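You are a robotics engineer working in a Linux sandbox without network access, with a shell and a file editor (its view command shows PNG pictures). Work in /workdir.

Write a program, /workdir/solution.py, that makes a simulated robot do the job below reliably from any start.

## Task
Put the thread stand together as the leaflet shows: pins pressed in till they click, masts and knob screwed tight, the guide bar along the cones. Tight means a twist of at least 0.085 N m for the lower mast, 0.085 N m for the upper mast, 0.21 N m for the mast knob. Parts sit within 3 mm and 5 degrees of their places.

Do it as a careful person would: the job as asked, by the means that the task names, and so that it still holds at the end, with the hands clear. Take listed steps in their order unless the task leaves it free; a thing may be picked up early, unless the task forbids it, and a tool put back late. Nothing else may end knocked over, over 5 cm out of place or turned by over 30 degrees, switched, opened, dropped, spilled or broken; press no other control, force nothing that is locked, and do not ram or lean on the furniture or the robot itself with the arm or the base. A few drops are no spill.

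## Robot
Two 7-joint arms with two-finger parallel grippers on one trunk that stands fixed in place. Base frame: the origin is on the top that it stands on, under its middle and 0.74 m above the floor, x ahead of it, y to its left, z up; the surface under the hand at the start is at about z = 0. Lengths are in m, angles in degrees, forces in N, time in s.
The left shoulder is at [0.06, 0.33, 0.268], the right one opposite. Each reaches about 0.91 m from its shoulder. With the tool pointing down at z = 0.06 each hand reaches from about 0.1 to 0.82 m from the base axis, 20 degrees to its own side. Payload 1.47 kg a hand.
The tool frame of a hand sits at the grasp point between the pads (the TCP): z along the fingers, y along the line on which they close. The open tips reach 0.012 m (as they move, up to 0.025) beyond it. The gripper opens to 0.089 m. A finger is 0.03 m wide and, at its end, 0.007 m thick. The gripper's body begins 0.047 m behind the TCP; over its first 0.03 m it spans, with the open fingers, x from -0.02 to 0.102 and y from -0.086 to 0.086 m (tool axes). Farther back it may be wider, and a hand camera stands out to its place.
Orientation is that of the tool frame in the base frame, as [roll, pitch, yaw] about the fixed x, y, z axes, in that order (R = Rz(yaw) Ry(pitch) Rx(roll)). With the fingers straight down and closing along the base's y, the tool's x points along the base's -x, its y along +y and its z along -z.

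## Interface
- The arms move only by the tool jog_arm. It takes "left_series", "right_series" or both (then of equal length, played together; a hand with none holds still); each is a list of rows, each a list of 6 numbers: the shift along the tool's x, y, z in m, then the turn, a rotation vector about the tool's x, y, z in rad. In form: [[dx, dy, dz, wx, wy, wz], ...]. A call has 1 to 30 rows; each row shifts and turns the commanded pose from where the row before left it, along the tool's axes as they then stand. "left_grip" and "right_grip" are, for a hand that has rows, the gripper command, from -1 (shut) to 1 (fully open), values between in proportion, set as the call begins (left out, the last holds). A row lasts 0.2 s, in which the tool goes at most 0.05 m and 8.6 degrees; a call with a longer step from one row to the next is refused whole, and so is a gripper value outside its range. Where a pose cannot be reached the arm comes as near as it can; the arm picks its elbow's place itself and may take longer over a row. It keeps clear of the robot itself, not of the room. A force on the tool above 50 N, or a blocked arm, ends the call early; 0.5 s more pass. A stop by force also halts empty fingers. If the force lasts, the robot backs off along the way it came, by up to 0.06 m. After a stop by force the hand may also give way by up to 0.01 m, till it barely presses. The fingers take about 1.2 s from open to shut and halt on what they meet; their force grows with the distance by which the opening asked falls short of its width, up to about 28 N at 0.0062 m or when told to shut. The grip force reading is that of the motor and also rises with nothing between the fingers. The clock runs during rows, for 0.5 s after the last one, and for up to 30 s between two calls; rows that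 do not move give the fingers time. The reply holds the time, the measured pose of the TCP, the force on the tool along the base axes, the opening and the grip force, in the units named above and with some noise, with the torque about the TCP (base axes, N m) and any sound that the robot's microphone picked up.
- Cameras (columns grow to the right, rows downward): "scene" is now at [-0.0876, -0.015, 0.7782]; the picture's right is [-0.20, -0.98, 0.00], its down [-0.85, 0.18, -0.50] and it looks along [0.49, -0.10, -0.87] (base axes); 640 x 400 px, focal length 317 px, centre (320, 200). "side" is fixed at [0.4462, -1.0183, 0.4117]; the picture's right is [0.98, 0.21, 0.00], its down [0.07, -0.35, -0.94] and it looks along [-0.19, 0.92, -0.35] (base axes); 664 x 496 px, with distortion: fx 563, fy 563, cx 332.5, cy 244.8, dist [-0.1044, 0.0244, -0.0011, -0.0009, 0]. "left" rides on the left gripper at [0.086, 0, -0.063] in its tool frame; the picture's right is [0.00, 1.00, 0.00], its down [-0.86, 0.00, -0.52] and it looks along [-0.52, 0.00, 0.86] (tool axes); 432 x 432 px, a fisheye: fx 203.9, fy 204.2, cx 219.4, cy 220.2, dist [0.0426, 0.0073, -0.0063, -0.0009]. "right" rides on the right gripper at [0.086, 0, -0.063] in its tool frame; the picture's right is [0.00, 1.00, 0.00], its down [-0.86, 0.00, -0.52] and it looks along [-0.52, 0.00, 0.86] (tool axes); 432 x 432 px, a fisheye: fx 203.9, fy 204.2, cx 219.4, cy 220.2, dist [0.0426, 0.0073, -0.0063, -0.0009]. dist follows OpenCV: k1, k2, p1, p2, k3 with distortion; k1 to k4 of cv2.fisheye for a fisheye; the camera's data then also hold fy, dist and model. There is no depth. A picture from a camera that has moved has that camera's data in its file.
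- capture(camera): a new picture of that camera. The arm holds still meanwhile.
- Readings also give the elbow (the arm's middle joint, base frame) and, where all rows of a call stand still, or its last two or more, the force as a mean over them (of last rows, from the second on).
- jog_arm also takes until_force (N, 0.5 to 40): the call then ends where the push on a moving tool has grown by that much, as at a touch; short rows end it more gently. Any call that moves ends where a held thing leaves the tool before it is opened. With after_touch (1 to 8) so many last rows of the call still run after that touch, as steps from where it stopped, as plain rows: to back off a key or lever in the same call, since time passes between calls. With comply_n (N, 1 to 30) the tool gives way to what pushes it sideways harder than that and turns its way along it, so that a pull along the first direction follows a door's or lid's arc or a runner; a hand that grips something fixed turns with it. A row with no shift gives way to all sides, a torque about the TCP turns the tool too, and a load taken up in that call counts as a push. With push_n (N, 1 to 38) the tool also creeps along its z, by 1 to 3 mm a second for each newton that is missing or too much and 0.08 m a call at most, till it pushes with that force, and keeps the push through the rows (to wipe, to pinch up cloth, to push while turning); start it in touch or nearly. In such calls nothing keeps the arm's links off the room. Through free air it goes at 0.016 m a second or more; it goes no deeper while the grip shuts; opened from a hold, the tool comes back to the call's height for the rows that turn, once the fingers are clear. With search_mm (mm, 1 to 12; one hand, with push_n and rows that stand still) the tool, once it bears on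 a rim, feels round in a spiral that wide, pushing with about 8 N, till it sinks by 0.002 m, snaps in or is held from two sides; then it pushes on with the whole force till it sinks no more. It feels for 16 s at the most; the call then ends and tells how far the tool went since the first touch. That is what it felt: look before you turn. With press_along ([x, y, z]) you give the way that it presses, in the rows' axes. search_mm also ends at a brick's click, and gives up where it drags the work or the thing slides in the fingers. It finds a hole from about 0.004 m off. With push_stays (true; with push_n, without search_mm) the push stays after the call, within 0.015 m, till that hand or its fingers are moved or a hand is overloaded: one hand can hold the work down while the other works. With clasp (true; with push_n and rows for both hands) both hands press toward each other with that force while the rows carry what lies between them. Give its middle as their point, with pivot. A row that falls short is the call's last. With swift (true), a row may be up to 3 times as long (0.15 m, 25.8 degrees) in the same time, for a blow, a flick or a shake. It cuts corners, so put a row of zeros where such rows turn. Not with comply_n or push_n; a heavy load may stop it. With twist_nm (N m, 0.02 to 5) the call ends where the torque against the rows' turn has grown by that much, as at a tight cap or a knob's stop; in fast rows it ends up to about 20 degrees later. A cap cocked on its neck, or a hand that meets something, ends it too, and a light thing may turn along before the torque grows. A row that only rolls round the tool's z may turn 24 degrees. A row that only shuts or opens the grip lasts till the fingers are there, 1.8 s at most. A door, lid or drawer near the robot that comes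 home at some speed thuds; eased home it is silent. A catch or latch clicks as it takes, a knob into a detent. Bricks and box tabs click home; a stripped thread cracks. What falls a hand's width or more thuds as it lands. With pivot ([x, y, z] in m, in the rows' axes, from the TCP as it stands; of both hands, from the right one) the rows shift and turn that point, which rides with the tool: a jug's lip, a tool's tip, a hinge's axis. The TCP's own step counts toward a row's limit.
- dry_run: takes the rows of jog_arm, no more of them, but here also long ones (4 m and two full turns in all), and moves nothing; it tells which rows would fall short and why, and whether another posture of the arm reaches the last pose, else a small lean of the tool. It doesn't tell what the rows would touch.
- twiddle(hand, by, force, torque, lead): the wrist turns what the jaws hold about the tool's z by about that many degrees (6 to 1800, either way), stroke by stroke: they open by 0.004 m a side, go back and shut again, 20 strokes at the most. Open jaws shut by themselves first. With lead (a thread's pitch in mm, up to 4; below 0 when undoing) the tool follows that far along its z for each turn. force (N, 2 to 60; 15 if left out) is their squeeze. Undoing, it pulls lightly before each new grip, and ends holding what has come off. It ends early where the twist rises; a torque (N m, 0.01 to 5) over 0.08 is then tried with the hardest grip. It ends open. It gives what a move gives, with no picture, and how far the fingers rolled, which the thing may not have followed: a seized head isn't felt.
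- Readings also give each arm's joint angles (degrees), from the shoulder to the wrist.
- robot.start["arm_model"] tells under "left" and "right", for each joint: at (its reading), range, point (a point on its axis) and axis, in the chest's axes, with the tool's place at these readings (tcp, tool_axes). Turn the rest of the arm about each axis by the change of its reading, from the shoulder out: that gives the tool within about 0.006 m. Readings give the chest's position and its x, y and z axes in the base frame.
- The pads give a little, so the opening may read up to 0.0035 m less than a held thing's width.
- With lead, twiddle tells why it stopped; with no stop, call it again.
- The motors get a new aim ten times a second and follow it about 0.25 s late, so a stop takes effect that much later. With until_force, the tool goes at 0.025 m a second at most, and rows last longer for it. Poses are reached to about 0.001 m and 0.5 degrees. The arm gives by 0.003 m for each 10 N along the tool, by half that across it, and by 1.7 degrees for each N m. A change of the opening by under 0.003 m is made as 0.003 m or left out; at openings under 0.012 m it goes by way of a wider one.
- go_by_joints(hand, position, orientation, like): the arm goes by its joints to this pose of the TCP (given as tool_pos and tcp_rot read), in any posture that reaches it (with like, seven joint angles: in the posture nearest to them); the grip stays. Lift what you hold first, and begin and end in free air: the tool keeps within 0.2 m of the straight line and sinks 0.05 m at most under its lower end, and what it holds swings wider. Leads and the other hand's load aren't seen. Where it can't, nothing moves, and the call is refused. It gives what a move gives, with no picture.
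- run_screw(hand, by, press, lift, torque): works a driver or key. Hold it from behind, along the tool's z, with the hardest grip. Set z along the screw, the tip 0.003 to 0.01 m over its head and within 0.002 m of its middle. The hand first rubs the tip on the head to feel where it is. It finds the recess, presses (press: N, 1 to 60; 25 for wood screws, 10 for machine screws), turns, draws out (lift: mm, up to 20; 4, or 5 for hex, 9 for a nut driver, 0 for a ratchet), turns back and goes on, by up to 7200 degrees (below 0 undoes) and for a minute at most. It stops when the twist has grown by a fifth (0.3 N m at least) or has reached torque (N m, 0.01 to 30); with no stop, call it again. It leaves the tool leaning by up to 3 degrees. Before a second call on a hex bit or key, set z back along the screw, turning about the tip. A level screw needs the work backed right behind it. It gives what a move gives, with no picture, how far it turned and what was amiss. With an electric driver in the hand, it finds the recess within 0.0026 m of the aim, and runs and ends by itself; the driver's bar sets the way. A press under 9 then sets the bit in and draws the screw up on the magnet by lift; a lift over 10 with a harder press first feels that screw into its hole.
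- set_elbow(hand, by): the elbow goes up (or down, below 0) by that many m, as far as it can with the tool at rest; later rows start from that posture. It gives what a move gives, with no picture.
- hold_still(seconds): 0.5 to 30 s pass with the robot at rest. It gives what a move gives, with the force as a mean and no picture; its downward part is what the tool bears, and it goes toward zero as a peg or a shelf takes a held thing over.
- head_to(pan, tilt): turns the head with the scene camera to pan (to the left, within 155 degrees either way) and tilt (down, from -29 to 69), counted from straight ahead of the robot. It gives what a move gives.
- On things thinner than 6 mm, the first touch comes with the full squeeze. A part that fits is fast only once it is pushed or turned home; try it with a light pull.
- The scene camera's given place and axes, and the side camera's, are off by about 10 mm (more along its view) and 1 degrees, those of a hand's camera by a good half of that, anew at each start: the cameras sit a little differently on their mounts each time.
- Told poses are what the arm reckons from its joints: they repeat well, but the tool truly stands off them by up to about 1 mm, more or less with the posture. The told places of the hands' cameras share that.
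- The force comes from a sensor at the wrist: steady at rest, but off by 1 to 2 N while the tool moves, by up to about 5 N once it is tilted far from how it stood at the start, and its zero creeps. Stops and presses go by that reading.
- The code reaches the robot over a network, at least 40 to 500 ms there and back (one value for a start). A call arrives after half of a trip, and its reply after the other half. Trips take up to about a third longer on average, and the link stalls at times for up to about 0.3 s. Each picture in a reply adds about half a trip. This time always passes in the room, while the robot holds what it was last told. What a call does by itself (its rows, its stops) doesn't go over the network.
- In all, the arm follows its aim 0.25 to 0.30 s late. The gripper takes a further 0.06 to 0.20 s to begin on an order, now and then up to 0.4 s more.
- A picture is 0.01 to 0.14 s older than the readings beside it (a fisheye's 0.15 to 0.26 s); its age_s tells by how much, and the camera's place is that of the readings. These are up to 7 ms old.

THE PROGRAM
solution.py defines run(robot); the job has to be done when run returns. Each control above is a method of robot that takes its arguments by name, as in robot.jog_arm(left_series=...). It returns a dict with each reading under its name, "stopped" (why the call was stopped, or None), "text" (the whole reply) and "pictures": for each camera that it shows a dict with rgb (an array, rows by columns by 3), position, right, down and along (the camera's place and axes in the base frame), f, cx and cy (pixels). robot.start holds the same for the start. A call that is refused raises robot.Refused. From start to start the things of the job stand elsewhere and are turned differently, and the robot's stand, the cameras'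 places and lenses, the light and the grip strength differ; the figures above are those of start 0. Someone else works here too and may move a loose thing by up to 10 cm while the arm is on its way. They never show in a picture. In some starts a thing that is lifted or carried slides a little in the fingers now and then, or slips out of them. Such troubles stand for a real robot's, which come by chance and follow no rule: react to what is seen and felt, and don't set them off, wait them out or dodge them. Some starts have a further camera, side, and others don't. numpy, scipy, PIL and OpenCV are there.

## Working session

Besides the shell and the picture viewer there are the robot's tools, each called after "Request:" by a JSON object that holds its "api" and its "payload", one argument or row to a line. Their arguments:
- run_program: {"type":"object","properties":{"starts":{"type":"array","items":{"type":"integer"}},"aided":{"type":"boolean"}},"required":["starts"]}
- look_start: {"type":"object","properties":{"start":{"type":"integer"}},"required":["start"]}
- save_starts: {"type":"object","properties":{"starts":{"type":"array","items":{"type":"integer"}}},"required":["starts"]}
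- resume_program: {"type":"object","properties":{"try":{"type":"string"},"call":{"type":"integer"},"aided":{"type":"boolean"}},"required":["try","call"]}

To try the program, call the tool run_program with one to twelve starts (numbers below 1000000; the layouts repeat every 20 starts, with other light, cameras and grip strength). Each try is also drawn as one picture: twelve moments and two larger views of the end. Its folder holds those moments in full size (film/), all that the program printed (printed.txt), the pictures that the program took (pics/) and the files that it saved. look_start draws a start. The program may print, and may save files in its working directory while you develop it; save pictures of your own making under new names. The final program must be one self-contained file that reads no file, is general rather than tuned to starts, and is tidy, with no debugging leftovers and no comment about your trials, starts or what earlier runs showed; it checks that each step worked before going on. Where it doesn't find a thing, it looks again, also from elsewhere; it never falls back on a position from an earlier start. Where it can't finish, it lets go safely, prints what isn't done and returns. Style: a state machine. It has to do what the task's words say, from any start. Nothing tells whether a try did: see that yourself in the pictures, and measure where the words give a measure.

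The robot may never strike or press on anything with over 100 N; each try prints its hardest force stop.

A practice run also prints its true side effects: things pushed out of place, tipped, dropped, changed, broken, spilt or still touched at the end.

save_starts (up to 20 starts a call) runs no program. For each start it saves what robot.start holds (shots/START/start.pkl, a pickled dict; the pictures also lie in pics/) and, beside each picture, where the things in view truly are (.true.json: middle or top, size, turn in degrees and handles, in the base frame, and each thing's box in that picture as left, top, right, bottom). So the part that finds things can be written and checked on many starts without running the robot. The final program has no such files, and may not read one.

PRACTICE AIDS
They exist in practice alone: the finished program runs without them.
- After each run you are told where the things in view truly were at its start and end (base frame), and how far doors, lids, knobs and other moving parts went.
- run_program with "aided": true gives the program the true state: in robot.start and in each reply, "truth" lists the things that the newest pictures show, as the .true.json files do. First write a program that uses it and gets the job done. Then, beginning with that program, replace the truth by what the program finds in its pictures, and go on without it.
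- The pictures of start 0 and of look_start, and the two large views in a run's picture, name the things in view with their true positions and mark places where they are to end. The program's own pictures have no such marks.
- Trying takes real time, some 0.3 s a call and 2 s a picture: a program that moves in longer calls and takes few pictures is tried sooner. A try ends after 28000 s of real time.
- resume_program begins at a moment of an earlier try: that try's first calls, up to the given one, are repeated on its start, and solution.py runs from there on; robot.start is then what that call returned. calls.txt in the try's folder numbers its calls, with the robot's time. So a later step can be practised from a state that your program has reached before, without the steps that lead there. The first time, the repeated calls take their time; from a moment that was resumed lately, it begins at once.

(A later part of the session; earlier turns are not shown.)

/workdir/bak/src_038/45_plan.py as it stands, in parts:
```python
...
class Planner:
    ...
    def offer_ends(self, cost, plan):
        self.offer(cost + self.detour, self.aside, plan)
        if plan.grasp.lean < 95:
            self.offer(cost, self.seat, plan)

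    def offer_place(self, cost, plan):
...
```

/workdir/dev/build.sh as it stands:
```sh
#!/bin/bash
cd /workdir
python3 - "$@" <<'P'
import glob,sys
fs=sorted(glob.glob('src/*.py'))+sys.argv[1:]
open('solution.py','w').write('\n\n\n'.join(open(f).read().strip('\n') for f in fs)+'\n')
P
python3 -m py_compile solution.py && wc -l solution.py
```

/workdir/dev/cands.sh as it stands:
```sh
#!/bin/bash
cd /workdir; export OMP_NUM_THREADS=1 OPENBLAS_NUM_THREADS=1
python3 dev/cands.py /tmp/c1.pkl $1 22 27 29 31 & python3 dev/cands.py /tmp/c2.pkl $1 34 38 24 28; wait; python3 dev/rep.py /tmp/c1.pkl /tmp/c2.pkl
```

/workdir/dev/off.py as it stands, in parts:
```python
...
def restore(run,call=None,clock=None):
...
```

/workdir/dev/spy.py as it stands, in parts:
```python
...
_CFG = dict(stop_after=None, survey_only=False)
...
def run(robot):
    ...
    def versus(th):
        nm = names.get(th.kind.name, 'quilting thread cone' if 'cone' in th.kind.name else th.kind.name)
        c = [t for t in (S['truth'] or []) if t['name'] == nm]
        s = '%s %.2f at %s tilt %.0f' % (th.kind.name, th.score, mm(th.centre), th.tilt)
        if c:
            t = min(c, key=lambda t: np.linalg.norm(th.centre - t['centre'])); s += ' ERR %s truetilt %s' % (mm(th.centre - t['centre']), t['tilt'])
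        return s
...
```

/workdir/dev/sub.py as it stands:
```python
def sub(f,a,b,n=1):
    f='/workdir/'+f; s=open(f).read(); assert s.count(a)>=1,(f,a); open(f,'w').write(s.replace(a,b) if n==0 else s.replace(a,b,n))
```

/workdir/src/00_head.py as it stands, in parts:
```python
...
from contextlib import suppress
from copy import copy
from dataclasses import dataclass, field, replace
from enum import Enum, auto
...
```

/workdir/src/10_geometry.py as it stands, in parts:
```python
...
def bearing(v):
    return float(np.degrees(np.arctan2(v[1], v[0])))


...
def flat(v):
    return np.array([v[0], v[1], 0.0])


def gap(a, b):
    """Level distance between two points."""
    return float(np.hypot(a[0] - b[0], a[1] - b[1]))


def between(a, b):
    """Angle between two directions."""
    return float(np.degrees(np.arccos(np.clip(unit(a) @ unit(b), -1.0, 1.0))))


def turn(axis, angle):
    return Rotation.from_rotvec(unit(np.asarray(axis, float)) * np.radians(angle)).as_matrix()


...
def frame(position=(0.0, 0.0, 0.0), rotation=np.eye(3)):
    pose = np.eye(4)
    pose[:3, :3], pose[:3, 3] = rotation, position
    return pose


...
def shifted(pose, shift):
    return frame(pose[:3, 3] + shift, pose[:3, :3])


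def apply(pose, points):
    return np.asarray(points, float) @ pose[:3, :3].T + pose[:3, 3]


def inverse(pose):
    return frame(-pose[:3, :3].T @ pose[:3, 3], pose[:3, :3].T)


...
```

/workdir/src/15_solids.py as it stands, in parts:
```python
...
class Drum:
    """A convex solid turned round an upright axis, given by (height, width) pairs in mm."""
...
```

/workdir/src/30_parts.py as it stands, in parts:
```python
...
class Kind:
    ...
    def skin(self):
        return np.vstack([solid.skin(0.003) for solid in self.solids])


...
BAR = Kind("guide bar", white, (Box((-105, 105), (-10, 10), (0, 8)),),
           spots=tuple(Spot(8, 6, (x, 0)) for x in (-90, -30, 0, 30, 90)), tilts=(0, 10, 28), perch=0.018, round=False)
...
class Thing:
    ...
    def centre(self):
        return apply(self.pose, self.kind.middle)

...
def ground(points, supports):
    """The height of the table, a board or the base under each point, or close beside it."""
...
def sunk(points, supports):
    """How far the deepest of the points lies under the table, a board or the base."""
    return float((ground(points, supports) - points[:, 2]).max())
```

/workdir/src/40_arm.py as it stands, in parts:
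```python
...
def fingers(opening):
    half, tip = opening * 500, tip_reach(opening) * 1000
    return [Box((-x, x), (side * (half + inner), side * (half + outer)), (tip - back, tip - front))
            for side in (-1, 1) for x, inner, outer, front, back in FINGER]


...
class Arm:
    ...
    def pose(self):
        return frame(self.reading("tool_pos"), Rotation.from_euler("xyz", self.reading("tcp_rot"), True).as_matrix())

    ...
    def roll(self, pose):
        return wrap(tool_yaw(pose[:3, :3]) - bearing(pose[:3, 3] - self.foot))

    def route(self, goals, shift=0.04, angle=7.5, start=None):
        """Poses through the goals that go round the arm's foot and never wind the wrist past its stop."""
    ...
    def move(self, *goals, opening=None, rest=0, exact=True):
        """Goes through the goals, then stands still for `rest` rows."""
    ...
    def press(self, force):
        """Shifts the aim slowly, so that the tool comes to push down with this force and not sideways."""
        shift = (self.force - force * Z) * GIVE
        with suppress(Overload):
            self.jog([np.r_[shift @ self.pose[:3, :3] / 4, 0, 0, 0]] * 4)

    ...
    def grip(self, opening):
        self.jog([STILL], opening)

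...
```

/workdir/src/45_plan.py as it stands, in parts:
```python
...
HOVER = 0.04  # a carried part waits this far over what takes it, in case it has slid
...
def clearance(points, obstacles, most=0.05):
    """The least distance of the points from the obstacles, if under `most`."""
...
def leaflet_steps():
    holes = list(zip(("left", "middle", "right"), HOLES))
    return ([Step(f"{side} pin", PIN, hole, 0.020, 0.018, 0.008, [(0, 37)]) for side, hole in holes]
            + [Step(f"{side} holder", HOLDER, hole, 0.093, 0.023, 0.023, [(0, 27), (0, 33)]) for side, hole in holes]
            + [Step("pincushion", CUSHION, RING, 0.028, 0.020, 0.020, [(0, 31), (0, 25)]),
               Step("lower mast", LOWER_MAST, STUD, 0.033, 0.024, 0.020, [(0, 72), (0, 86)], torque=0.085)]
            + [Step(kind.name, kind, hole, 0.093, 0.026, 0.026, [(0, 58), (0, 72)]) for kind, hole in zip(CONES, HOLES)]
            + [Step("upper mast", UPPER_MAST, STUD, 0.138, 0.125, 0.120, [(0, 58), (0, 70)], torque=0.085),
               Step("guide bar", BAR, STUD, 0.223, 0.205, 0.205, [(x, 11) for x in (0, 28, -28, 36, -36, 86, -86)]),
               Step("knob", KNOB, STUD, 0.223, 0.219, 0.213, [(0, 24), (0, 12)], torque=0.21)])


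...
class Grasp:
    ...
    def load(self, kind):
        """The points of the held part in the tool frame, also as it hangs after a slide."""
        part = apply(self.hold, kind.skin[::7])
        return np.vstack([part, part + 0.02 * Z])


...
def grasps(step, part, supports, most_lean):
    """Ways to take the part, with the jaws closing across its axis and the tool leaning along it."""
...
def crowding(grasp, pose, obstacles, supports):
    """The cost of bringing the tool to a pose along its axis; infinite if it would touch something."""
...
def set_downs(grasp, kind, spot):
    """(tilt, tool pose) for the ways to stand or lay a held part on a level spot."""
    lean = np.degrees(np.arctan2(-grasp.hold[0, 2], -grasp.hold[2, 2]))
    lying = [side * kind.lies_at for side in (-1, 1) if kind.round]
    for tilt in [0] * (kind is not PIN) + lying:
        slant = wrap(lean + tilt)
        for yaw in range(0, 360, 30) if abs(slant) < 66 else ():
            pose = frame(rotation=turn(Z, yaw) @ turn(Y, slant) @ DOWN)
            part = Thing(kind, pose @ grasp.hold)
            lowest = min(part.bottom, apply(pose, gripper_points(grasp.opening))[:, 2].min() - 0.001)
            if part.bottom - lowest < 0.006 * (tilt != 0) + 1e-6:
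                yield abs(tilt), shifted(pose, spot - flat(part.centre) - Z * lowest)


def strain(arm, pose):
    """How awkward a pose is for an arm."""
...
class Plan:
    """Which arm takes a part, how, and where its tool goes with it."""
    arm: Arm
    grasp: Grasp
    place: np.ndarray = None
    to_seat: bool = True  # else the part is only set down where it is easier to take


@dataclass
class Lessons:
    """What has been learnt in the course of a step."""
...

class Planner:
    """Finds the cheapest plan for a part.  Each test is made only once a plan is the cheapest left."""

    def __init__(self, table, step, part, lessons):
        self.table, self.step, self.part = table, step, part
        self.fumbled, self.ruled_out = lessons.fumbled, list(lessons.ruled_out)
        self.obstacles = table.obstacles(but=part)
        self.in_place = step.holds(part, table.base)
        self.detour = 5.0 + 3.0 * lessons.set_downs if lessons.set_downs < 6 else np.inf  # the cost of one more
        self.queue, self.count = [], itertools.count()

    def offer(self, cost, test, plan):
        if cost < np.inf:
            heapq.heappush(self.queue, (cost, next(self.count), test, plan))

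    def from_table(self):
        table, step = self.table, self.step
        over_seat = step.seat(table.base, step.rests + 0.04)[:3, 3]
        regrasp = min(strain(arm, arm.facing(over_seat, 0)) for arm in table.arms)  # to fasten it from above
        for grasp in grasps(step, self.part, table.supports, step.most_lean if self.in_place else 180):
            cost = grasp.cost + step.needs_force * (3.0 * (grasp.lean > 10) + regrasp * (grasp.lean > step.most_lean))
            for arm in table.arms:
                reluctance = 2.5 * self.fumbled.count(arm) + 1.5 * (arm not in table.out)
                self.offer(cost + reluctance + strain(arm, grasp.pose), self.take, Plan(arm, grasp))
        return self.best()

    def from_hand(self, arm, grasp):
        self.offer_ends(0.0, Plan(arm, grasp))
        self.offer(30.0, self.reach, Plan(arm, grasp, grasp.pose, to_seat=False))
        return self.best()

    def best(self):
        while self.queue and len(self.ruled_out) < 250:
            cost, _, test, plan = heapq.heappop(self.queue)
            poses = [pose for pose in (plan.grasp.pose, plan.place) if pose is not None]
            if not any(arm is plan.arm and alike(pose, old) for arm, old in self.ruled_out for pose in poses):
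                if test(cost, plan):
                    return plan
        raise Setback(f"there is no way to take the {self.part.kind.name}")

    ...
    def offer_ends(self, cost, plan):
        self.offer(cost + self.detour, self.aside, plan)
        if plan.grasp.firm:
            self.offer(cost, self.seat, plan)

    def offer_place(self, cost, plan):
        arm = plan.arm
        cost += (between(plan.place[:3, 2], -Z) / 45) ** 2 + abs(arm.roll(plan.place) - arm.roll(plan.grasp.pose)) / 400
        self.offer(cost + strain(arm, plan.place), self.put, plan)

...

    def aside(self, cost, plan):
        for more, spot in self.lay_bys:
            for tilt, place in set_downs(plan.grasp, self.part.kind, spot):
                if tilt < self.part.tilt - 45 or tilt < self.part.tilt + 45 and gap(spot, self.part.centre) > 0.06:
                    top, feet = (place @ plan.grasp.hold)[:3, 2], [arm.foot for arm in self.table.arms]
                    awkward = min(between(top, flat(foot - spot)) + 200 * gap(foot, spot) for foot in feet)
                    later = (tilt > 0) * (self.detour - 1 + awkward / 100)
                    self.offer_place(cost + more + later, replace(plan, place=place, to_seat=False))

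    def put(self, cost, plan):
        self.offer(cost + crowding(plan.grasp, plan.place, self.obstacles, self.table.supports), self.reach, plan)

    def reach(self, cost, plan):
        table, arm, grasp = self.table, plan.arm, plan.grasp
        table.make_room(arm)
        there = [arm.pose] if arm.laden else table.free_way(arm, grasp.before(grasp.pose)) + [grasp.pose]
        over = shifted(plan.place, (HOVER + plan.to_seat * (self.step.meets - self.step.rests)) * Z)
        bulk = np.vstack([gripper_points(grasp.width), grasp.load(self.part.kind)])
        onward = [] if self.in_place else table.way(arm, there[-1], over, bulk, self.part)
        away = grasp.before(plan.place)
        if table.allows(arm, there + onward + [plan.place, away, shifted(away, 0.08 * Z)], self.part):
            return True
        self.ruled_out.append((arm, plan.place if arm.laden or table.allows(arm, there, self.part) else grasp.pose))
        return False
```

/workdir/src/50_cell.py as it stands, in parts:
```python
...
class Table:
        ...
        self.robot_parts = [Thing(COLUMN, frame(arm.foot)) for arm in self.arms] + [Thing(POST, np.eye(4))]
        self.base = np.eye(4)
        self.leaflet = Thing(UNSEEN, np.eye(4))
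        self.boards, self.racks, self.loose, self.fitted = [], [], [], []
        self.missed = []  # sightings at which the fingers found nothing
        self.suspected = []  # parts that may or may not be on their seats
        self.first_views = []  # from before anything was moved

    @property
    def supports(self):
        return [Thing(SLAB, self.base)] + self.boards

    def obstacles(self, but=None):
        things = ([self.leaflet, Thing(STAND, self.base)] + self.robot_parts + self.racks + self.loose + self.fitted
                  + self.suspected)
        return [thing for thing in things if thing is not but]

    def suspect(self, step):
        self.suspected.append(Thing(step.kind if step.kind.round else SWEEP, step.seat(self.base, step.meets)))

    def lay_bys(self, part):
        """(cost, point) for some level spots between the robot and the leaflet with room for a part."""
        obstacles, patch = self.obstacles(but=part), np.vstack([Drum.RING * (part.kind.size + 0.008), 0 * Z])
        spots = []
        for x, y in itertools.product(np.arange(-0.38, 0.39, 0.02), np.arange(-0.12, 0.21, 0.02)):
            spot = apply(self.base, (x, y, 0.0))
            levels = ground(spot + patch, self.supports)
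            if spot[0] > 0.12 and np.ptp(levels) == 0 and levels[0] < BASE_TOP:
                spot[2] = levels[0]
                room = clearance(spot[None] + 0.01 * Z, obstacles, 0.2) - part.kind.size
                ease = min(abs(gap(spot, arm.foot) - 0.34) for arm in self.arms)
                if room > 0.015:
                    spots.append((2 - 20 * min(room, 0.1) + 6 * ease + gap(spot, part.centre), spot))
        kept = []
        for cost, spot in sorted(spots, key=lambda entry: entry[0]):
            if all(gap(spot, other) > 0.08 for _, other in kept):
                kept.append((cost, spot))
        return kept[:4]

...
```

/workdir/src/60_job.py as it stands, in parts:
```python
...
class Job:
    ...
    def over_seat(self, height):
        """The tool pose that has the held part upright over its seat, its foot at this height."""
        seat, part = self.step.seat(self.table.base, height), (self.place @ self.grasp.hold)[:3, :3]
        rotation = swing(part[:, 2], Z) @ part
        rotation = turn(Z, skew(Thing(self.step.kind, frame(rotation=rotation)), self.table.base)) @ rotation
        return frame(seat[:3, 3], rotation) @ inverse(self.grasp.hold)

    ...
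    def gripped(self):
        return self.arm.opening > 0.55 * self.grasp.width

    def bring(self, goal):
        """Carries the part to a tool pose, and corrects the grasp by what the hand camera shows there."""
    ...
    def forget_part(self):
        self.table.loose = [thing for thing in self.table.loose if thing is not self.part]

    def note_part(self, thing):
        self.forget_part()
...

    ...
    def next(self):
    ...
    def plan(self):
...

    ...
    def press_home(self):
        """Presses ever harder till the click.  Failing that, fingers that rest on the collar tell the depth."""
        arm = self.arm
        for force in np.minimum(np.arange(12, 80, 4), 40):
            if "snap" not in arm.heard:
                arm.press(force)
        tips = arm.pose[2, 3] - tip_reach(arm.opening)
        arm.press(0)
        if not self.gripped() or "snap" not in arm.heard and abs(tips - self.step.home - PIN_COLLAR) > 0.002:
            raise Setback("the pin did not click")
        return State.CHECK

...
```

```bash
cd /workdir && cp -r src bak/src_040 && cat src/00_head.py && cat > /tmp/ed.py <<'E'
exec(open('dev/sub.py').read())
f='src/45_plan.py'
sub(f,'''0.223, 0.205, 0.205, [(x, 11) for x in (0, 28, -28, 36, -36, 86, -86)]),''','''0.223, 0.205, 0.205,
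                    [(x, 11) for x in (0, 28, -28, 36, -36)] + [(86, 20), (-86, 20)]),''')
sub(f,'''    @property
    def firm(self):
        """Whether the part can be pushed on without swinging in the fingers."""
        return self.lean < 95 and gap(inverse(self.hold)[:3, 3], 0 * Z) < 0.055
''','''    @property
    def by_end(self):
        """Whether the part is held so far out that a push would swing it in the fingers."""
        return gap(inverse(self.hold)[:3, 3], 0 * Z) > 0.055
''')
sub(f,'''    to_seat: bool = True  # else the part is only set down where it is easier to take
''','''    to_seat: bool = True  # else the part is only set down where it is easier to take
    sequel: float = 0.0  # a guess at the cost of what follows then
''')
sub(f,'''        self.queue, self.count = [], itertools.count()
''','''        self.queue, self.count = [], itertools.count()
        self.sequels, self.supposing = {}, False
''')
sub(f,'''    def from_table(self):
        table, step = self.table, self.step
''','''    def offer_grasps(self):
        table, step = self.table, self.step
''')
sub(f,'''Plan(arm, grasp))
        return self.best()

    def from_hand(self, arm, grasp):
        self.offer_ends(0.0, Plan(arm, grasp))
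        self.offer(30.0, self.reach, Plan(arm, grasp, grasp.pose, to_seat=False))
        return self.best()

    def best(self):
''','''Plan(arm, grasp))

    def from_table(self):
        self.offer_grasps()
        return self.best()[1]

    def from_hand(self, arm, grasp):
        self.offer_ends(0.0, Plan(arm, grasp))
        self.offer(30.0, self.reach, Plan(arm, grasp, grasp.pose, to_seat=False))
        return self.best()[1]

    def best(self):
''')
sub(f,'''                    return plan
''','''                    return cost, plan
''')
sub(f,'''        if plan.grasp.firm:
            self.offer(cost, self.seat, plan)
''','''        if plan.grasp.lean < 95:
            self.offer(cost + 14.0 * plan.grasp.by_end, self.seat, plan)
''')
a=open(f).read(); i=a.index('    def aside(self'); j=a.index('        table, arm, grasp = self.table, plan.arm, plan.grasp\n        table.make_room')
a=a[:i]+'''    def aside(self, cost, plan):
        for more, spot in self.lay_bys:
            for tilt, place in set_downs(plan.grasp, self.part.kind, spot):
                if tilt < self.part.tilt + (-45 if self.supposing else 45):
                    sequel = 2.0 + self.detour * (tilt > 0)
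                    self.offer_place(cost + more + sequel - 2.0, replace(plan, place=place, to_seat=False, sequel=sequel))

    def put(self, cost, plan):
        cost += crowding(plan.grasp, plan.place, self.obstacles, self.table.supports)
        self.offer(cost, self.look_ahead if plan.sequel and not self.supposing else self.reach, plan)

    def look_ahead(self, cost, plan):
        """Adds what it would cost to go on from a set-down, as far as that is more than was guessed."""
        part = Thing(self.part.kind, plan.place @ plan.grasp.hold)
        key = tuple(np.round(np.r_[50 * flat(part.centre), 4 * part.pose[:3, 2 * part.kind.round]]))
        if key not in self.sequels:
            self.sequels[key] = self.cost_from(part)
        self.offer(cost + max(0.0, self.sequels[key] - plan.sequel), self.reach, plan)

    def cost_from(self, part):
        points = apply(part.pose, part.kind.skin[::7])
        levels = ground(points, self.table.supports)
        unmoved = gap(part.centre, self.part.centre) < 0.06 and between(*(t.pose[:3, 2] for t in (part, self.part))) < 40
        if unmoved or np.ptp(levels) > 0 or clearance(points, self.obstacles) < 0.012:
            return np.inf
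        planner = copy(self)
        planner.part = Thing(part.kind, shifted(part.pose, (levels[0] - part.bottom) * Z))
        planner.queue, planner.supposing = [], True
        planner.offer_grasps()
        try:
            return planner.best()[0]
        except Setback:
            return np.inf

    def reach(self, cost, plan):
        if self.supposing:
            return True
'''+a[j:]
open(f,'w').write(a)
sub('src/00_head.py','from dataclasses','from copy import copy\nfrom dataclasses')
f='src/50_cell.py'
sub(f,'''        obstacles, patch = self.obstacles(but=part), np.vstack([Drum.RING * (part.kind.size + 0.008), 0 * Z])
        spots = []
''','''        size, spots = min(part.kind.size, 0.06), []
        obstacles, patch = self.obstacles(but=part), np.vstack([Drum.RING * (size + 0.008), 0 * Z])
''')
sub(f,"obstacles, 0.2) - part.kind.size","obstacles, 0.2) - size")
E
python /tmp/ed.py; cat > dev/plans.py <<'E'
exec(open('/workdir/dev/off.py').read())
def line(pl,cost,plan):
    a=plan.arm; T=pl.table; th=Thing(pl.part.kind,plan.place@plan.grasp.hold); key='seat' if plan.to_seat else 'up' if th.tilt<20 else 'lying'
    return '%-5s %5.1f %-5s lean %3.0f end %d slant %2.0f->%2.0f roll %4.0f->%4.0f strain %.1f->%.1f crowd %.1f->%.1f at %s dir %.0f'%(key,cost,a.name,plan.grasp.lean,plan.grasp.by_end,between(plan.grasp.pose[:3,2],-Z),between(plan.place[:3,2],-Z),a.roll(plan.grasp.pose),a.roll(plan.place),strain(a,plan.grasp.pose),strain(a,plan.place),crowding(plan.grasp,plan.grasp.pose,pl.obstacles,T.supports),crowding(plan.grasp,plan.place,pl.obstacles,T.supports),th.centre[:2],bearing(th.pose[:3,2*th.kind.round]))
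def show(job,n=6):
    T=job.table; print('part',job.part.kind.name,job.part.centre,'top bearing',round(bearing(job.part.pose[:3,2])),'tilt',round(job.part.tilt),'base',T.base[:2,3],round(bearing(T.base[:3,0])))
    pl=Planner(T,job.step,job.part,Lessons()); pl.offer_grasps(); t=time.time()
    for _ in range(n):
        try: cost,plan=pl.best()
        except Setback: print('none'); break
        print(line(pl,cost,plan),'t %.1f n %d'%(time.time()-t,len(pl.sequels)))
if __name__=='__main__':
    job,R=restore(sys.argv[1],clock=float(sys.argv[2]))
    if job.part is None: job.reviewed=True; job.next()
    show(job,int(sys.argv[3]) if len(sys.argv)>3 else 4)
E
for c in 160 240 290; do python dev/plans.py 040_start79 $c 2; done; for c in 330 410 470; do python dev/plans.py 040_start70 $c 2; done; python dev/plans.py 040_start60 1010 12
```

```text
"""Puts the thread stand together in the order of its leaflet.

The hand cameras are first calibrated on the stand's base.  A state machine
(Job, at the end of this file) then takes each part through FIND, PLAN, PICK,
CARRY, FIT, FASTEN and CHECK; whatever goes wrong leads to RECOVER.  Parts are
located by fitting their outlines to the pictures, and every move is checked
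against what is known to stand on the table.

Lengths are in metres, but the shapes of things are given in millimetres.
Angles are in degrees.  A pose is a 4 x 4 matrix in the robot's base frame.
"""
import heapq
import itertools
from contextlib import suppress
from copy import copy
from dataclasses import dataclass, field, replace
from enum import Enum, auto
from functools import cache, cached_property

import cv2
import numpy as np
from scipy.ndimage import distance_transform_edt
from scipy.optimize import least_squares
from scipy.spatial.transform import Rotation
part pin [0.21 0.06 0.01] top bearing -137 tilt 100 base [ 0.23 -0.09] 102
lying  19.3 left  lean 120 end 0 slant 20->26 roll  101->  47 strain 0.3->0.0 crowd 0.0->1.9 at [0.19 0.17] dir 180 t 2.9 n 10
lying  19.7 right lean 120 end 0 slant 20->26 roll  -25-> -78 strain 0.4->0.1 crowd 0.0->0.0 at [ 0.13 -0.5 ] dir 30 t 3.0 n 10
part pin [ 0.13 -0.5   0.01] top bearing 120 tilt 94 base [ 0.23 -0.09] 102
lying  16.2 right lean 120 end 0 slant 26->26 roll    7-> -78 strain 0.0->0.1 crowd 0.0->0.0 at [ 0.13 -0.5 ] dir 30 t 0.5 n 5
lying  16.2 right lean 120 end 0 slant 26->26 roll    7->  62 strain 0.0->0.0 crowd 0.0->0.2 at [ 0.13 -0.5 ] dir 180 t 0.6 n 6
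part pin [ 0.15 -0.41  0.01] top bearing 150 tilt 94 base [ 0.23 -0.09] 102
lying  17.3 right lean 120 end 0 slant 26->26 roll    9-> -78 strain 1.0->0.1 crowd 0.0->0.0 at [ 0.13 -0.5 ] dir 30 t 1.4 n 5
lying  19.3 right lean 120 end 0 slant 29->26 roll   17-> -77 strain 0.8->0.1 crowd 0.0->0.0 at [ 0.13 -0.5 ] dir 30 t 1.7 n 7
part pin [ 0.2  -0.07  0.02] top bearing 143 tilt 98 base [ 0.27 -0.01] 92
lying  18.0 left  lean  90 end 0 slant  8-> 4 roll   34->-100 strain 0.0->1.1 crowd 0.0->0.0 at [ 0.13 -0.09] dir -0 t 9.6 n 29
lying  18.2 left  lean  90 end 0 slant  8-> 4 roll   34-> -10 strain 0.0->1.0 crowd 0.0->0.0 at [ 0.13 -0.09] dir 90 t 10.2 n 31
part pin [0.13 0.01 0.01] top bearing 120 tilt 93 base [ 0.27 -0.01] 92
lying  20.5 right lean 120 end 0 slant 27->26 roll   45->  85 strain 0.0->0.1 crowd 0.0->0.6 at [ 0.36 -0.29] dir 90 t 7.1 n 22
lying  21.4 right lean 120 end 0 slant 27->26 roll   45->  72 strain 0.0->0.2 crowd 0.0->0.0 at [0.13 0.09] dir 150 t 7.2 n 22
part pin [0.13 0.09 0.01] top bearing 120 tilt 94 base [ 0.27 -0.01] 92
lying  16.7 right lean  90 end 0 slant  4-> 4 roll   40-> -73 strain 1.2->0.0 crowd 0.0->0.0 at [ 0.13 -0.09] dir -0 t 4.2 n 13
lying  18.1 right lean  90 end 0 slant  4-> 4 roll   40->-133 strain 1.2->1.3 crowd 0.0->0.0 at [ 0.13 -0.09] dir -60 t 10.2 n 30
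part guide bar [ 0.17 -0.36  0.02] top bearing -92 tilt 0 base [ 0.25 -0.08] 83
seat    5.2 right lean  35 end 0 slant 35->35 roll  -64->  34 strain 1.7->0.5 crowd 0.2->0.0 at [ 0.3  -0.08] dir -97 t 0.2 n 0
seat    5.6 right lean  35 end 0 slant 35->35 roll  116->  41 strain 2.4->0.1 crowd 0.2->0.0 at [ 0.3  -0.08] dir 83 t 0.3 n 0
seat    5.9 right lean  50 end 0 slant 50->50 roll  105->  39 strain 2.5->0.3 crowd 0.1->0.1 at [ 0.3  -0.08] dir 83 t 0.4 n 0
seat    6.4 right lean  35 end 0 slant 35->35 roll  -64->-139 strain 1.7->1.7 crowd 0.2->0.0 at [ 0.3  -0.08] dir 83 t 0.5 n 0
seat    6.9 right lean  35 end 0 slant 35->35 roll  -60->  34 strain 1.6->0.5 crowd 1.6->0.0 at [ 0.3  -0.08] dir -97 t 0.7 n 0
seat    7.3 right lean  35 end 0 slant 35->35 roll  120->  42 strain 2.4->0.2 crowd 1.6->0.0 at [ 0.3  -0.08] dir 83 t 0.7 n 0
seat    7.4 right lean  50 end 0 slant 50->50 roll  118->  42 strain 2.4->0.4 crowd 0.6->0.0 at [ 0.3  -0.08] dir 83 t 0.8 n 0
seat    7.6 right lean  62 end 0 slant 62->62 roll  106->  39 strain 2.5->0.6 crowd 0.1->0.1 at [ 0.3  -0.08] dir 83 t 0.9 n 0
seat    8.0 right lean  35 end 0 slant 35->35 roll  -60->-138 strain 1.6->1.7 crowd 1.6->0.0 at [ 0.3  -0.08] dir 83 t 1.0 n 0
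seat    8.3 right lean  35 end 0 slant 35->35 roll  116->-146 strain 2.4->2.4 crowd 0.2->0.0 at [ 0.3  -0.08] dir -97 t 1.1 n 0
seat    8.8 right lean  50 end 0 slant 50->50 roll  105->-144 strain 2.5->2.7 crowd 0.1->0.1 at [ 0.3  -0.08] dir -97 t 1.3 n 0
seat    8.9 right lean  50 end 0 slant 50->50 roll  121->  43 strain 2.4->0.4 crowd 1.7->0.0 at [ 0.3  -0.08] dir 83 t 1.4 n 0
```

```bash
cd /workdir && cat > /tmp/b1.py <<'E'
__name__='x'
exec(open('/workdir/dev/plans.py').read())
job,R=restore('040_start60',clock=1010); job.reviewed=True; job.next(); T=job.table
pl=Planner(T,job.step,job.part,Lessons()); print([(round(c,1),s) for c,s in pl.lay_bys]); print([(t.kind.name,t.centre) for t in T.loose+T.boards])
real=pl.reach
pl.offer_grasps(); t=time.time(); n=0
while n<6:
    cost,plan=pl.best()
    if plan.grasp.by_end: print(line(pl,cost,plan),'t %.1f n %d'%(time.time()-t,len(pl.sequels))); n+=1
print(sorted((round(v,1),tuple(map(int,k))) for k,v in pl.sequels.items() if v<99))
E
python /tmp/b1.py
```

```text
[(2.0, array([ 0.29, -0.43,  0.01])), (2.5, array([0.28, 0.16, 0.01])), (2.8, array([0.12, 0.18, 0.  ]))]
[('guide bar', array([ 0.17, -0.36,  0.02])), ('knob', array([ 0.23, -0.34,  0.02])), ('board', array([0.31, 0.19, 0.  ])), ('board', array([ 0.25, -0.37,  0.  ]))]
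seat   19.6 right lean  20 end 1 slant 20->20 roll  -45->  30 strain 0.7->0.2 crowd 0.3->0.0 at [ 0.3  -0.08] dir -97 t 4.5 n 0
seat   20.6 right lean  35 end 1 slant 35->35 roll  -45->  30 strain 0.6->1.0 crowd 0.1->0.0 at [ 0.3  -0.08] dir -97 t 4.9 n 0
seat   20.7 right lean  20 end 1 slant 20->20 roll  -45->-131 strain 0.7->1.3 crowd 0.3->0.0 at [ 0.3  -0.08] dir 83 t 5.0 n 0
seat   20.8 right lean  20 end 1 slant 20->20 roll  135->  49 strain 2.1->0.1 crowd 0.3->0.0 at [ 0.3  -0.08] dir 83 t 5.1 n 0
seat   21.3 right lean  35 end 1 slant 35->35 roll  -45->-131 strain 0.6->1.6 crowd 0.1->0.0 at [ 0.3  -0.08] dir 83 t 5.3 n 0
seat   21.4 right lean  35 end 1 slant 35->35 roll  135->  49 strain 2.0->0.4 crowd 0.1->0.0 at [ 0.3  -0.08] dir 83 t 5.5 n 0
[]
```

```bash
cd /workdir && cat > /tmp/b2.py <<'E'
__name__='x'
exec(open('/workdir/dev/plans.py').read())
job,R=restore('040_start60',clock=1010); job.reviewed=True; job.next(); T=job.table
pl=Planner(T,job.step,job.part,Lessons()); print(bearing(job.part.pose[:3,0]))
for g in grasps(job.step,job.part,T.supports,180):
    if g.lean<40 and abs(T.arms[0].roll(g.pose))<100: print('x %4.0f lean %3.0f cost %.2f crowd %.2f strain %.1f downs %d foot %.3f'%(inverse(g.hold)[0,3]*1000,g.lean,g.cost,crowding(g,g.pose,pl.obstacles,T.supports),strain(T.arms[0],g.pose),len(list(set_downs(g,BAR,0*Z))),gap(g.pose[:3,3],T.arms[0].foot)))
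E
python /tmp/b2.py | sort -k2 -n | grep -v inf; grep -A3 "PLAN guide bar" runs/032_start40/log.txt | cut -c1-120| head -0; grep -B1 -A14 " plan .*cost 3.69" runs/027_start20/log.txt | grep -v pic | cut -c1-170 | head -14
```

```text
x  -90 lean  35 cost 4.16 crowd 0.06 strain 0.6 downs 0 foot 0.153
x  -88 lean  20 cost 3.96 crowd 0.31 strain 0.7 downs 0 foot 0.152
x  -86 lean   0 cost 3.85 crowd 0.82 strain 28.5 downs 12 foot 0.151
x  -43 lean  35 cost 2.38 crowd 1.58 strain 1.6 downs 0 foot 0.125
x  -39 lean  20 cost 1.98 crowd 1.62 strain 14.3 downs 0 foot 0.123
x  -35 lean  35 cost 1.94 crowd 0.25 strain 1.7 downs 0 foot 0.121
x  -31 lean  20 cost 1.54 crowd 0.19 strain 16.9 downs 0 foot 0.119
x  -28 lean   0 cost 1.08 crowd 2.34 strain 55.5 downs 0 foot 0.118
x   -7 lean  35 cost 0.90 crowd 0.77 strain 8.5 downs 0 foot 0.111
x   -3 lean  20 cost 0.50 crowd 2.48 strain 28.1 downs 0 foot 0.111
83.17430762544737
x   35 lean  35 cost 1.84 crowd 1.87 strain 10.2 downs 0 foot 0.110
 900.4    dry: right : row 8 (row 8: the arm would meet the robot's body; short by 0.032 m and 0.0 degrees; no clear posture reaches the last po
 900.4   plan right lean 20 slant 20 roll -45->30 w 20.0 cost 3.69 cpu 0.7
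 900.4 PICK guide bar call 333
 910.1     jog r series=30 grip=-0.15 -> [212.5, -442.3, 172.7] F [0.4, 0.5, -0.5] w 0.0376 q7 18.4  
 912.6    fit: guide bar 1.01 at [166.7, -361.2, 22.0] tilt 0 ERR [1.7, -0.2, 0.0] truetilt 0 moved [1.6, -0.4, 0.0] skew 0.3
 912.6    fit: guide bar 1.01 at [166.6, -361.2, 22.0] tilt 0 ERR [1.6, -0.2, 0.0] truetilt 0 moved [1.3, -0.3, 0.0] skew 0.2
 916.8     jog r force=6.0 series=8 -> [155.8, -450.1, 39.4] F [0.5, 0.4, -0.4] w 0.0376 q7 33.5  
 918.5     jog r series=1 grip=-1.0 -> [155.7, -450.1, 39.4] F [0.5, 0.3, -0.2] w 0.0199 q7 32.9  
 920.6     jog r force=10.0 series=7 -> [155.1, -450.3, 54.0] F [0.6, 0.4, -0.9] w 0.0199 q7 34.2  foot 32.6
 920.6 CARRY guide bar call 340
 929.8    fit: guide bar 0.86 at [299.3, -84.4, 267.1] tilt 0 ERR [-0.7, 0.6, 1.1] truetilt 0 moved [-0.2, 0.4, 1.3] skew 0.3
 929.8 FIT guide bar call 343
 933.1     jog r force=3.0 series=14 -> [308.8, 3.4, 244.1] F [0.3, -0.1, 0.2] w 0.0199 q7 -21.0 {'stopped': 'row 11 (right): touch'} foot 224.0
 934.9     jog r force=8.0 series=5 -> [308.3, 3.3, 235.7] F [0.4, -0.1, -0.8] w 0.0199 q7 -21.0  foot 215.0
```

```bash
cd /workdir && cat > /tmp/ed.py <<'E'
exec(open('dev/sub.py').read())
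sub('src/45_plan.py','0.006 * (tilt != 0) + 1e-6','0.006 * (tilt != 0 or kind is BAR) + 1e-6')
E
python /tmp/ed.py; python /tmp/b1.py
```

```text
[(2.0, array([ 0.29, -0.43,  0.01])), (2.5, array([0.28, 0.16, 0.01])), (2.8, array([0.12, 0.18, 0.  ]))]
[('guide bar', array([ 0.17, -0.36,  0.02])), ('knob', array([ 0.23, -0.34,  0.02])), ('board', array([0.31, 0.19, 0.  ])), ('board', array([ 0.25, -0.37,  0.  ]))]
seat   19.6 right lean  20 end 1 slant 20->20 roll  -45->  30 strain 0.7->0.2 crowd 0.3->0.0 at [ 0.3  -0.08] dir -97 t 4.8 n 15
seat   20.6 right lean  35 end 1 slant 35->35 roll  -45->  30 strain 0.6->1.0 crowd 0.1->0.0 at [ 0.3  -0.08] dir -97 t 5.3 n 15
seat   20.7 right lean  20 end 1 slant 20->20 roll  -45->-131 strain 0.7->1.3 crowd 0.3->0.0 at [ 0.3  -0.08] dir 83 t 5.4 n 15
seat   20.8 right lean  20 end 1 slant 20->20 roll  135->  49 strain 2.1->0.1 crowd 0.3->0.0 at [ 0.3  -0.08] dir 83 t 5.5 n 16
seat   21.3 right lean  35 end 1 slant 35->35 roll  -45->-131 strain 0.6->1.6 crowd 0.1->0.0 at [ 0.3  -0.08] dir 83 t 5.8 n 17
seat   21.4 right lean  35 end 1 slant 35->35 roll  135->  49 strain 2.0->0.4 crowd 0.1->0.0 at [ 0.3  -0.08] dir 83 t 6.0 n 17
[]
```

```bash
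cd /workdir && sed -n '/^def ground/,/^def outline/p' src/30_parts.py | head -24; cat > /tmp/ed.py <<'E'
exec(open('dev/sub.py').read())
f='src/45_plan.py'
a=open(f).read(); i=a.index('    def cost_from(self'); j=a.index('        planner.queue, planner.supposing')
a=a[:i]+'''    def cost_from(self, part):
        points, supports = apply(part.pose, part.kind.skin[::7]), self.table.supports
        moved = gap(part.centre, self.part.centre) > 0.06 or between(part.pose[:3, 2], self.part.pose[:3, 2]) > 40
        if not moved or sunk(points, supports) > 0.001 or clearance(points, self.obstacles) < 0.012:
            return np.inf
        planner = copy(self)
        planner.part = Thing(part.kind, shifted(part.pose, sunk(apply(part.pose, part.kind.skin), supports) * Z))
'''+a[j:]
open(f,'w').write(a)
E
python /tmp/ed.py; python /tmp/b1.py
```

```text
def ground(points, supports):
    """The height of the table, a board or the base under each point, or close beside it."""
    height = np.zeros(len(points))
    for support in supports:
        corner = support.kind.corners.max(axis=0)
        over = np.all(np.abs(apply(inverse(support.pose), points)[:, :2]) < corner[:2] + 0.002, axis=1)
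        height = np.maximum(height, over * corner[2])
    return height


def sunk(points, supports):
    """How far the deepest of the points lies under the table, a board or the base."""
    return float((ground(points, supports) - points[:, 2]).max())
[(2.0, array([ 0.29, -0.43,  0.01])), (2.5, array([0.28, 0.16, 0.01])), (2.8, array([0.12, 0.18, 0.  ]))]
[('guide bar', array([ 0.17, -0.36,  0.02])), ('knob', array([ 0.23, -0.34,  0.02])), ('board', array([0.31, 0.19, 0.  ])), ('board', array([ 0.25, -0.37,  0.  ]))]
up     12.2 right lean  20 end 1 slant 20->20 roll  -45-> -52 strain 0.7->0.0 crowd 0.3->0.0 at [ 0.29 -0.43] dir 90 t 2.2 n 1
up     12.3 right lean  20 end 1 slant 20->20 roll  -45->  -6 strain 0.7->0.0 crowd 0.3->0.0 at [ 0.29 -0.43] dir 150 t 2.4 n 3
up     12.3 right lean  20 end 1 slant 20->20 roll  -45-> -78 strain 0.7->0.0 crowd 0.3->0.0 at [ 0.29 -0.43] dir 60 t 2.6 n 4
up     12.5 right lean  20 end 1 slant 20->20 roll  -45->  64 strain 0.7->0.0 crowd 0.3->0.0 at [ 0.29 -0.43] dir -120 t 3.0 n 6
up     12.5 right lean  35 end 1 slant 35->35 roll  -45-> -51 strain 0.6->0.0 crowd 0.1->0.0 at [ 0.29 -0.43] dir 90 t 3.0 n 6
up     12.6 right lean  35 end 1 slant 35->35 roll  -45-> -77 strain 0.6->0.0 crowd 0.1->0.0 at [ 0.29 -0.43] dir 60 t 3.1 n 6
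[(np.float64(0.8), (15, -21, 0, -3, 2, 0)), (np.float64(0.9), (15, -21, 0, -2, -3, 0)), (np.float64(0.9), (15, -21, 0, 2, 3, 0)), (np.float64(1.0), (15, -21, 0, 0, 4, 0))]
```

```bash
cd /workdir && nproc; cat > /tmp/r1.py <<'E'
import sys,os
os.environ['OMP_NUM_THREADS']='1'; os.environ['OPENBLAS_NUM_THREADS']='1'
__name__='x'
exec(open('/workdir/dev/plans.py').read())
import re
New=Planner
s=open('/workdir/bak/src_038/45_plan.py').read(); exec(s[s.index('class Planner'):]); Old=Planner; Planner=New
run=sys.argv[1]; L=open(f'/workdir/runs/{run}/log.txt').read().split('\n'); done=0
for l in L:
    if 'ASIDE plan' in l and done<5:
        done+=1
        job,R=restore(run,clock=float(l.split()[0])+.01)
        if job.part is None: continue
        T=job.table; out=[]
        for P in (Old,New):
            t=time.time(); pl=P(T,job.step,job.part,Lessons())
            try: out.append(line(pl,0,pl.from_table()).replace('  0.0','').replace(' end 0',''))
            except Setback: out.append('none')
        if out[0]!=out[1]: print(run,job.step.name,'tilt %.0f'%job.part.tilt,job.part.centre[:2],'t %.1f'%(time.time()-t),'\n  ',out[0],'\n  ',out[1])
        else: print('same %.1f'%(time.time()-t))
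E
ls -d runs/027* runs/031* runs/032* runs/040_start6* runs/040_start7[16] | sed 's,runs/,,' | xargs -P 4 -n 1 python /tmp/r1.py > /tmp/r1.out 2>&1; grep same /tmp/r1.out | tr '\n' ' '; grep -v same /tmp/r1.out | cut -c1-150 | head -50
```

```text
2
same 1.4 same 2.5 027_start18 red cone tilt 94 [ 0.59 -0.16] t 12.4 
   lying  right lean 135 slant 49->40 roll    9->  76 strain 0.0->0.0 crowd 0.7->0.0 at [ 0.13 -0.07] dir 150 
   lying  right lean 135 slant 49->40 roll    9-> 115 strain 0.0->0.7 crowd 0.7->0.0 at [ 0.13 -0.15] dir 180
027_start18 red cone tilt 95 [ 0.12 -0.08] t 5.6 
   lying  right lean 120 slant 25->25 roll   71->  72 strain 0.0->0.0 crowd 0.2->0.3 at [0.14 0.01] dir 150 
   lying  right lean 120 slant 25->25 roll   71-> 111 strain 0.0->0.6 crowd 0.2->0.0 at [ 0.13 -0.15] dir 180
```

```bash
cd /workdir && cat > /tmp/r2.py <<'E'
import sys,os
os.environ['OMP_NUM_THREADS']='1'; os.environ['OPENBLAS_NUM_THREADS']='1'
__name__='x'
exec(open('/workdir/dev/plans.py').read())
run=sys.argv[1]; rng=np.random.default_rng(int(run.split('start')[1]))
R=pickle.load(open(f'/workdir/runs/{run}/rec.pkl','rb')); out=[]
for ndone in (1,2,7,11):
    calls=[k for k,c in R['ck'].items() if sum(c['done'])==ndone and c['state']=='next']
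    if not calls: continue
    job,_=restore(run,call=calls[0]); T=job.table; kind=job.step.kind; job.forget_part()
    for _ in range(500):
        p=apply(T.base,[rng.uniform(-.35,.35),rng.uniform(-.12,.2),0]); th=Thing(kind,frame(p,turn(Z,rng.uniform(0,360))@turn(Y,kind.lies_at))); pts=apply(th.pose,kind.skin)
        th=Thing(kind,shifted(th.pose,sunk(pts,T.supports)*Z)); pts=apply(th.pose,kind.skin)
        if np.ptp(ground(pts,T.supports))==0 and clearance(pts,T.obstacles())>.002: break
    job.note_part(th); L=Lessons(); s='%s(%.2f,%.2f)'%(kind.name[:3],*apply(inverse(T.base),th.centre)[:2]); t=time.time()
    for k in range(4):
        pl=Planner(T,job.step,job.part,L); pl.offer_grasps()
        try: c,plan=pl.best()
        except Setback: s+=' NONE'; break
        s+=' %s%.0f[%.0f,%.0f]'%('S' if plan.to_seat else 'd',plan.grasp.lean,strain(plan.arm,plan.grasp.pose),strain(plan.arm,plan.place))
        if plan.to_seat: break
        th=Thing(kind,plan.place@plan.grasp.hold); job.note_part(Thing(kind,shifted(th.pose,sunk(apply(th.pose,kind.skin),T.supports)*Z))); L.set_downs+=1
    out.append(s+' %.0fs'%(time.time()-t))
print(run[-2:],' | '.join(out))
E
ls -d runs/031* runs/032* | sed 's,runs/,,' | timeout 560 xargs -P 2 -n 1 python /tmp/r2.py
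```

```text
41 pin(0.26,0.18) d120[0,0] S35[0,0] 1s | pin(0.35,0.14) S62[1,4] 0s | low(0.24,-0.05) S35[0,0] 1s | upp(0.11,0.11) S50[9,0] 0s
44 pin(-0.24,-0.00) NONE 0s | pin(-0.27,0.01) S76[11,1] 1s | low(0.25,0.19) S76[5,1] 1s
42 pin(0.13,-0.13) d90[0,0] S35[0,0] 2s | pin(0.12,0.18) d120[0,1] S35[0,0] 6s | low(-0.14,0.15) S35[1,0] 0s | upp(0.21,-0.01) S76[0,0] 1s
46 pin(0.11,0.14) S76[0,1] 0s | pin(0.09,0.17) d120[0,1] S35[0,0] 6s | low(0.07,-0.10) NONE 0s | upp(0.07,0.20) S35[6,0] 1s
51 pin(-0.15,0.12) d76[0,0] S35[0,0] 1s | pin(0.24,0.15) S35[7,0] 0s | low(-0.06,0.16) S90[2,0] 0s | upp(-0.21,0.16) S35[6,0] 0s
47 pin(0.18,0.16) d120[0,1] S35[0,0] 5s | pin(-0.27,0.11) NONE 0s | low(-0.00,0.19) S35[0,0] 0s | upp(0.25,-0.02) S62[0,0] 0s
52 pin(-0.03,-0.11) S35[0,0] 0s | pin(0.32,0.21) S35[1,2] 0s | low(-0.26,-0.09) S76[4,2] 1s | upp(0.05,-0.04) S62[0,0] 0s
56 pin(0.04,0.03) S62[1,1] 0s | pin(-0.12,0.14) d120[0,0] S50[1,0] 2s | low(-0.08,0.13) d120[0,0] S35[0,0] 2s | upp(0.25,0.01) S62[0,0] 1s
40 pin(-0.05,0.02) d120[0,0] S35[0,0] 3s | pin(0.11,-0.15) NONE 0s | low(0.25,0.16) S62[0,0] 0s | upp(-0.08,-0.14) S90[0,0] 1s
44 pin(-0.24,-0.00) NONE 0s | pin(-0.27,0.01) S76[11,1] 1s | low(0.25,0.19) S76[5,0] 1s | upp(0.23,-0.04) S62[1,0] 0s
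43 pin(0.12,-0.15) d90[1,0] S35[0,0] 3s | pin(-0.06,0.15) S76[5,3] 0s | low(-0.36,-0.08) S62[0,0] 0s | upp(0.30,0.02) S50[1,0] 0s
48 pin(-0.13,0.13) S35[0,0] 0s | pin(-0.19,0.14) S62[0,0] 0s | low(0.28,0.02) S62[0,0] 0s | upp(-0.21,-0.01) S62[0,0] 0s
45 pin(0.01,0.05) S76[1,2] 1s | pin(-0.06,0.11) S62[0,1] 0s | low(0.11,-0.16) S76[1,1] 1s | upp(-0.39,0.20) S62[0,0] 0s
61 pin(0.10,0.12) d120[0,1] S35[0,0] 2s | pin(0.09,0.09) NONE 0s | low(-0.07,-0.13) S62[0,0] 1s | upp(0.28,0.17) S90[0,0] 0s
49 pin(0.20,0.24) S35[2,0] 0s | pin(0.08,-0.14) d120[0,0] S35[1,0] 3s | low(0.18,0.14) d120[2,1] S35[1,0] 4s | upp(-0.23,0.18) S50[2,0] 0s
66 pin(0.28,0.17) d120[0,0] S35[0,1] 3s | pin(-0.21,0.11) d135[3,1] S76[2,1] 5s | low(0.06,0.21) S76[3,0] 1s | upp(0.19,0.00) S76[0,0] 0s
```

```bash
cd /workdir && cat > /tmp/ed.py <<'E'
exec(open('dev/sub.py').read())
f='src/60_job.py'
sub(f,'''        arm.press(0)
        if not self.gripped()''','''        for _ in range(4):
            if np.linalg.norm(arm.force) > 5:
                arm.press(0)
        if not self.gripped()''')
sub('src/45_plan.py','''                    sequel = 2.0 + self.detour * (tilt > 0)
                    self.offer_place(cost + more + sequel - 2.0, replace(plan, place=place, to_seat=False, sequel=sequel))
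''','''                    later = self.detour * (tilt > 0)
                    self.offer_place(cost + more + later, replace(plan, place=place, to_seat=False, sequel=later + 2.0))
''')
E
python /tmp/ed.py
cat > dev/cfg_bardrop.py <<'E'
_N = dict(bar=0, pin=0)
def _drop(job, P):
    t, arm = job.table, job.arm
    seed = int(abs(job.robot.start['left_tool_pos'][0]) * 1e4 + abs(t.base[0, 3]) * 1e5)
    if job.step.kind is BAR and _N['bar'] < 2: n = _N['bar']; _N['bar'] += 1
    elif job.step is job.steps[seed % 3] and not _N['pin']: n = 2; _N['pin'] = 1
    else: return
    rng = np.random.default_rng(seed + n)
    try:
        if n == 0:
            job.bring(job.over_seat(job.step.meets + HOVER))
            arm.move(shifted(job.over_seat(job.step.meets + .003), t.base[:3, 0] * rng.choice([-.015, .015]) + t.base[:3, 1] * rng.uniform(-.007, .007)))
            arm.grip(.05)
        else:
            way = t.way(arm, arm.pose, job.over_seat(job.step.meets + HOVER), arm.bulk, job.part)
            r = arm.route(way); k = max(1, int(len(r) * rng.uniform(.3, .85))); arm.move(*r[1:k + 1]); arm.move(*r[k:], opening=job.grasp.opening, rest=4)
    except Setback as e: P('drop exc', e)
    P('DROPPED', n); job.lessons.setbacks = 0
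_CFG.update(limit=2100, before={'carry': _drop})
E
cp dev/cfg_bardrop.py dev/cfg.py; awk 'length>120' src/*.py; dev/build.sh dev/spy.py
```

```text
2217 solution.py
```

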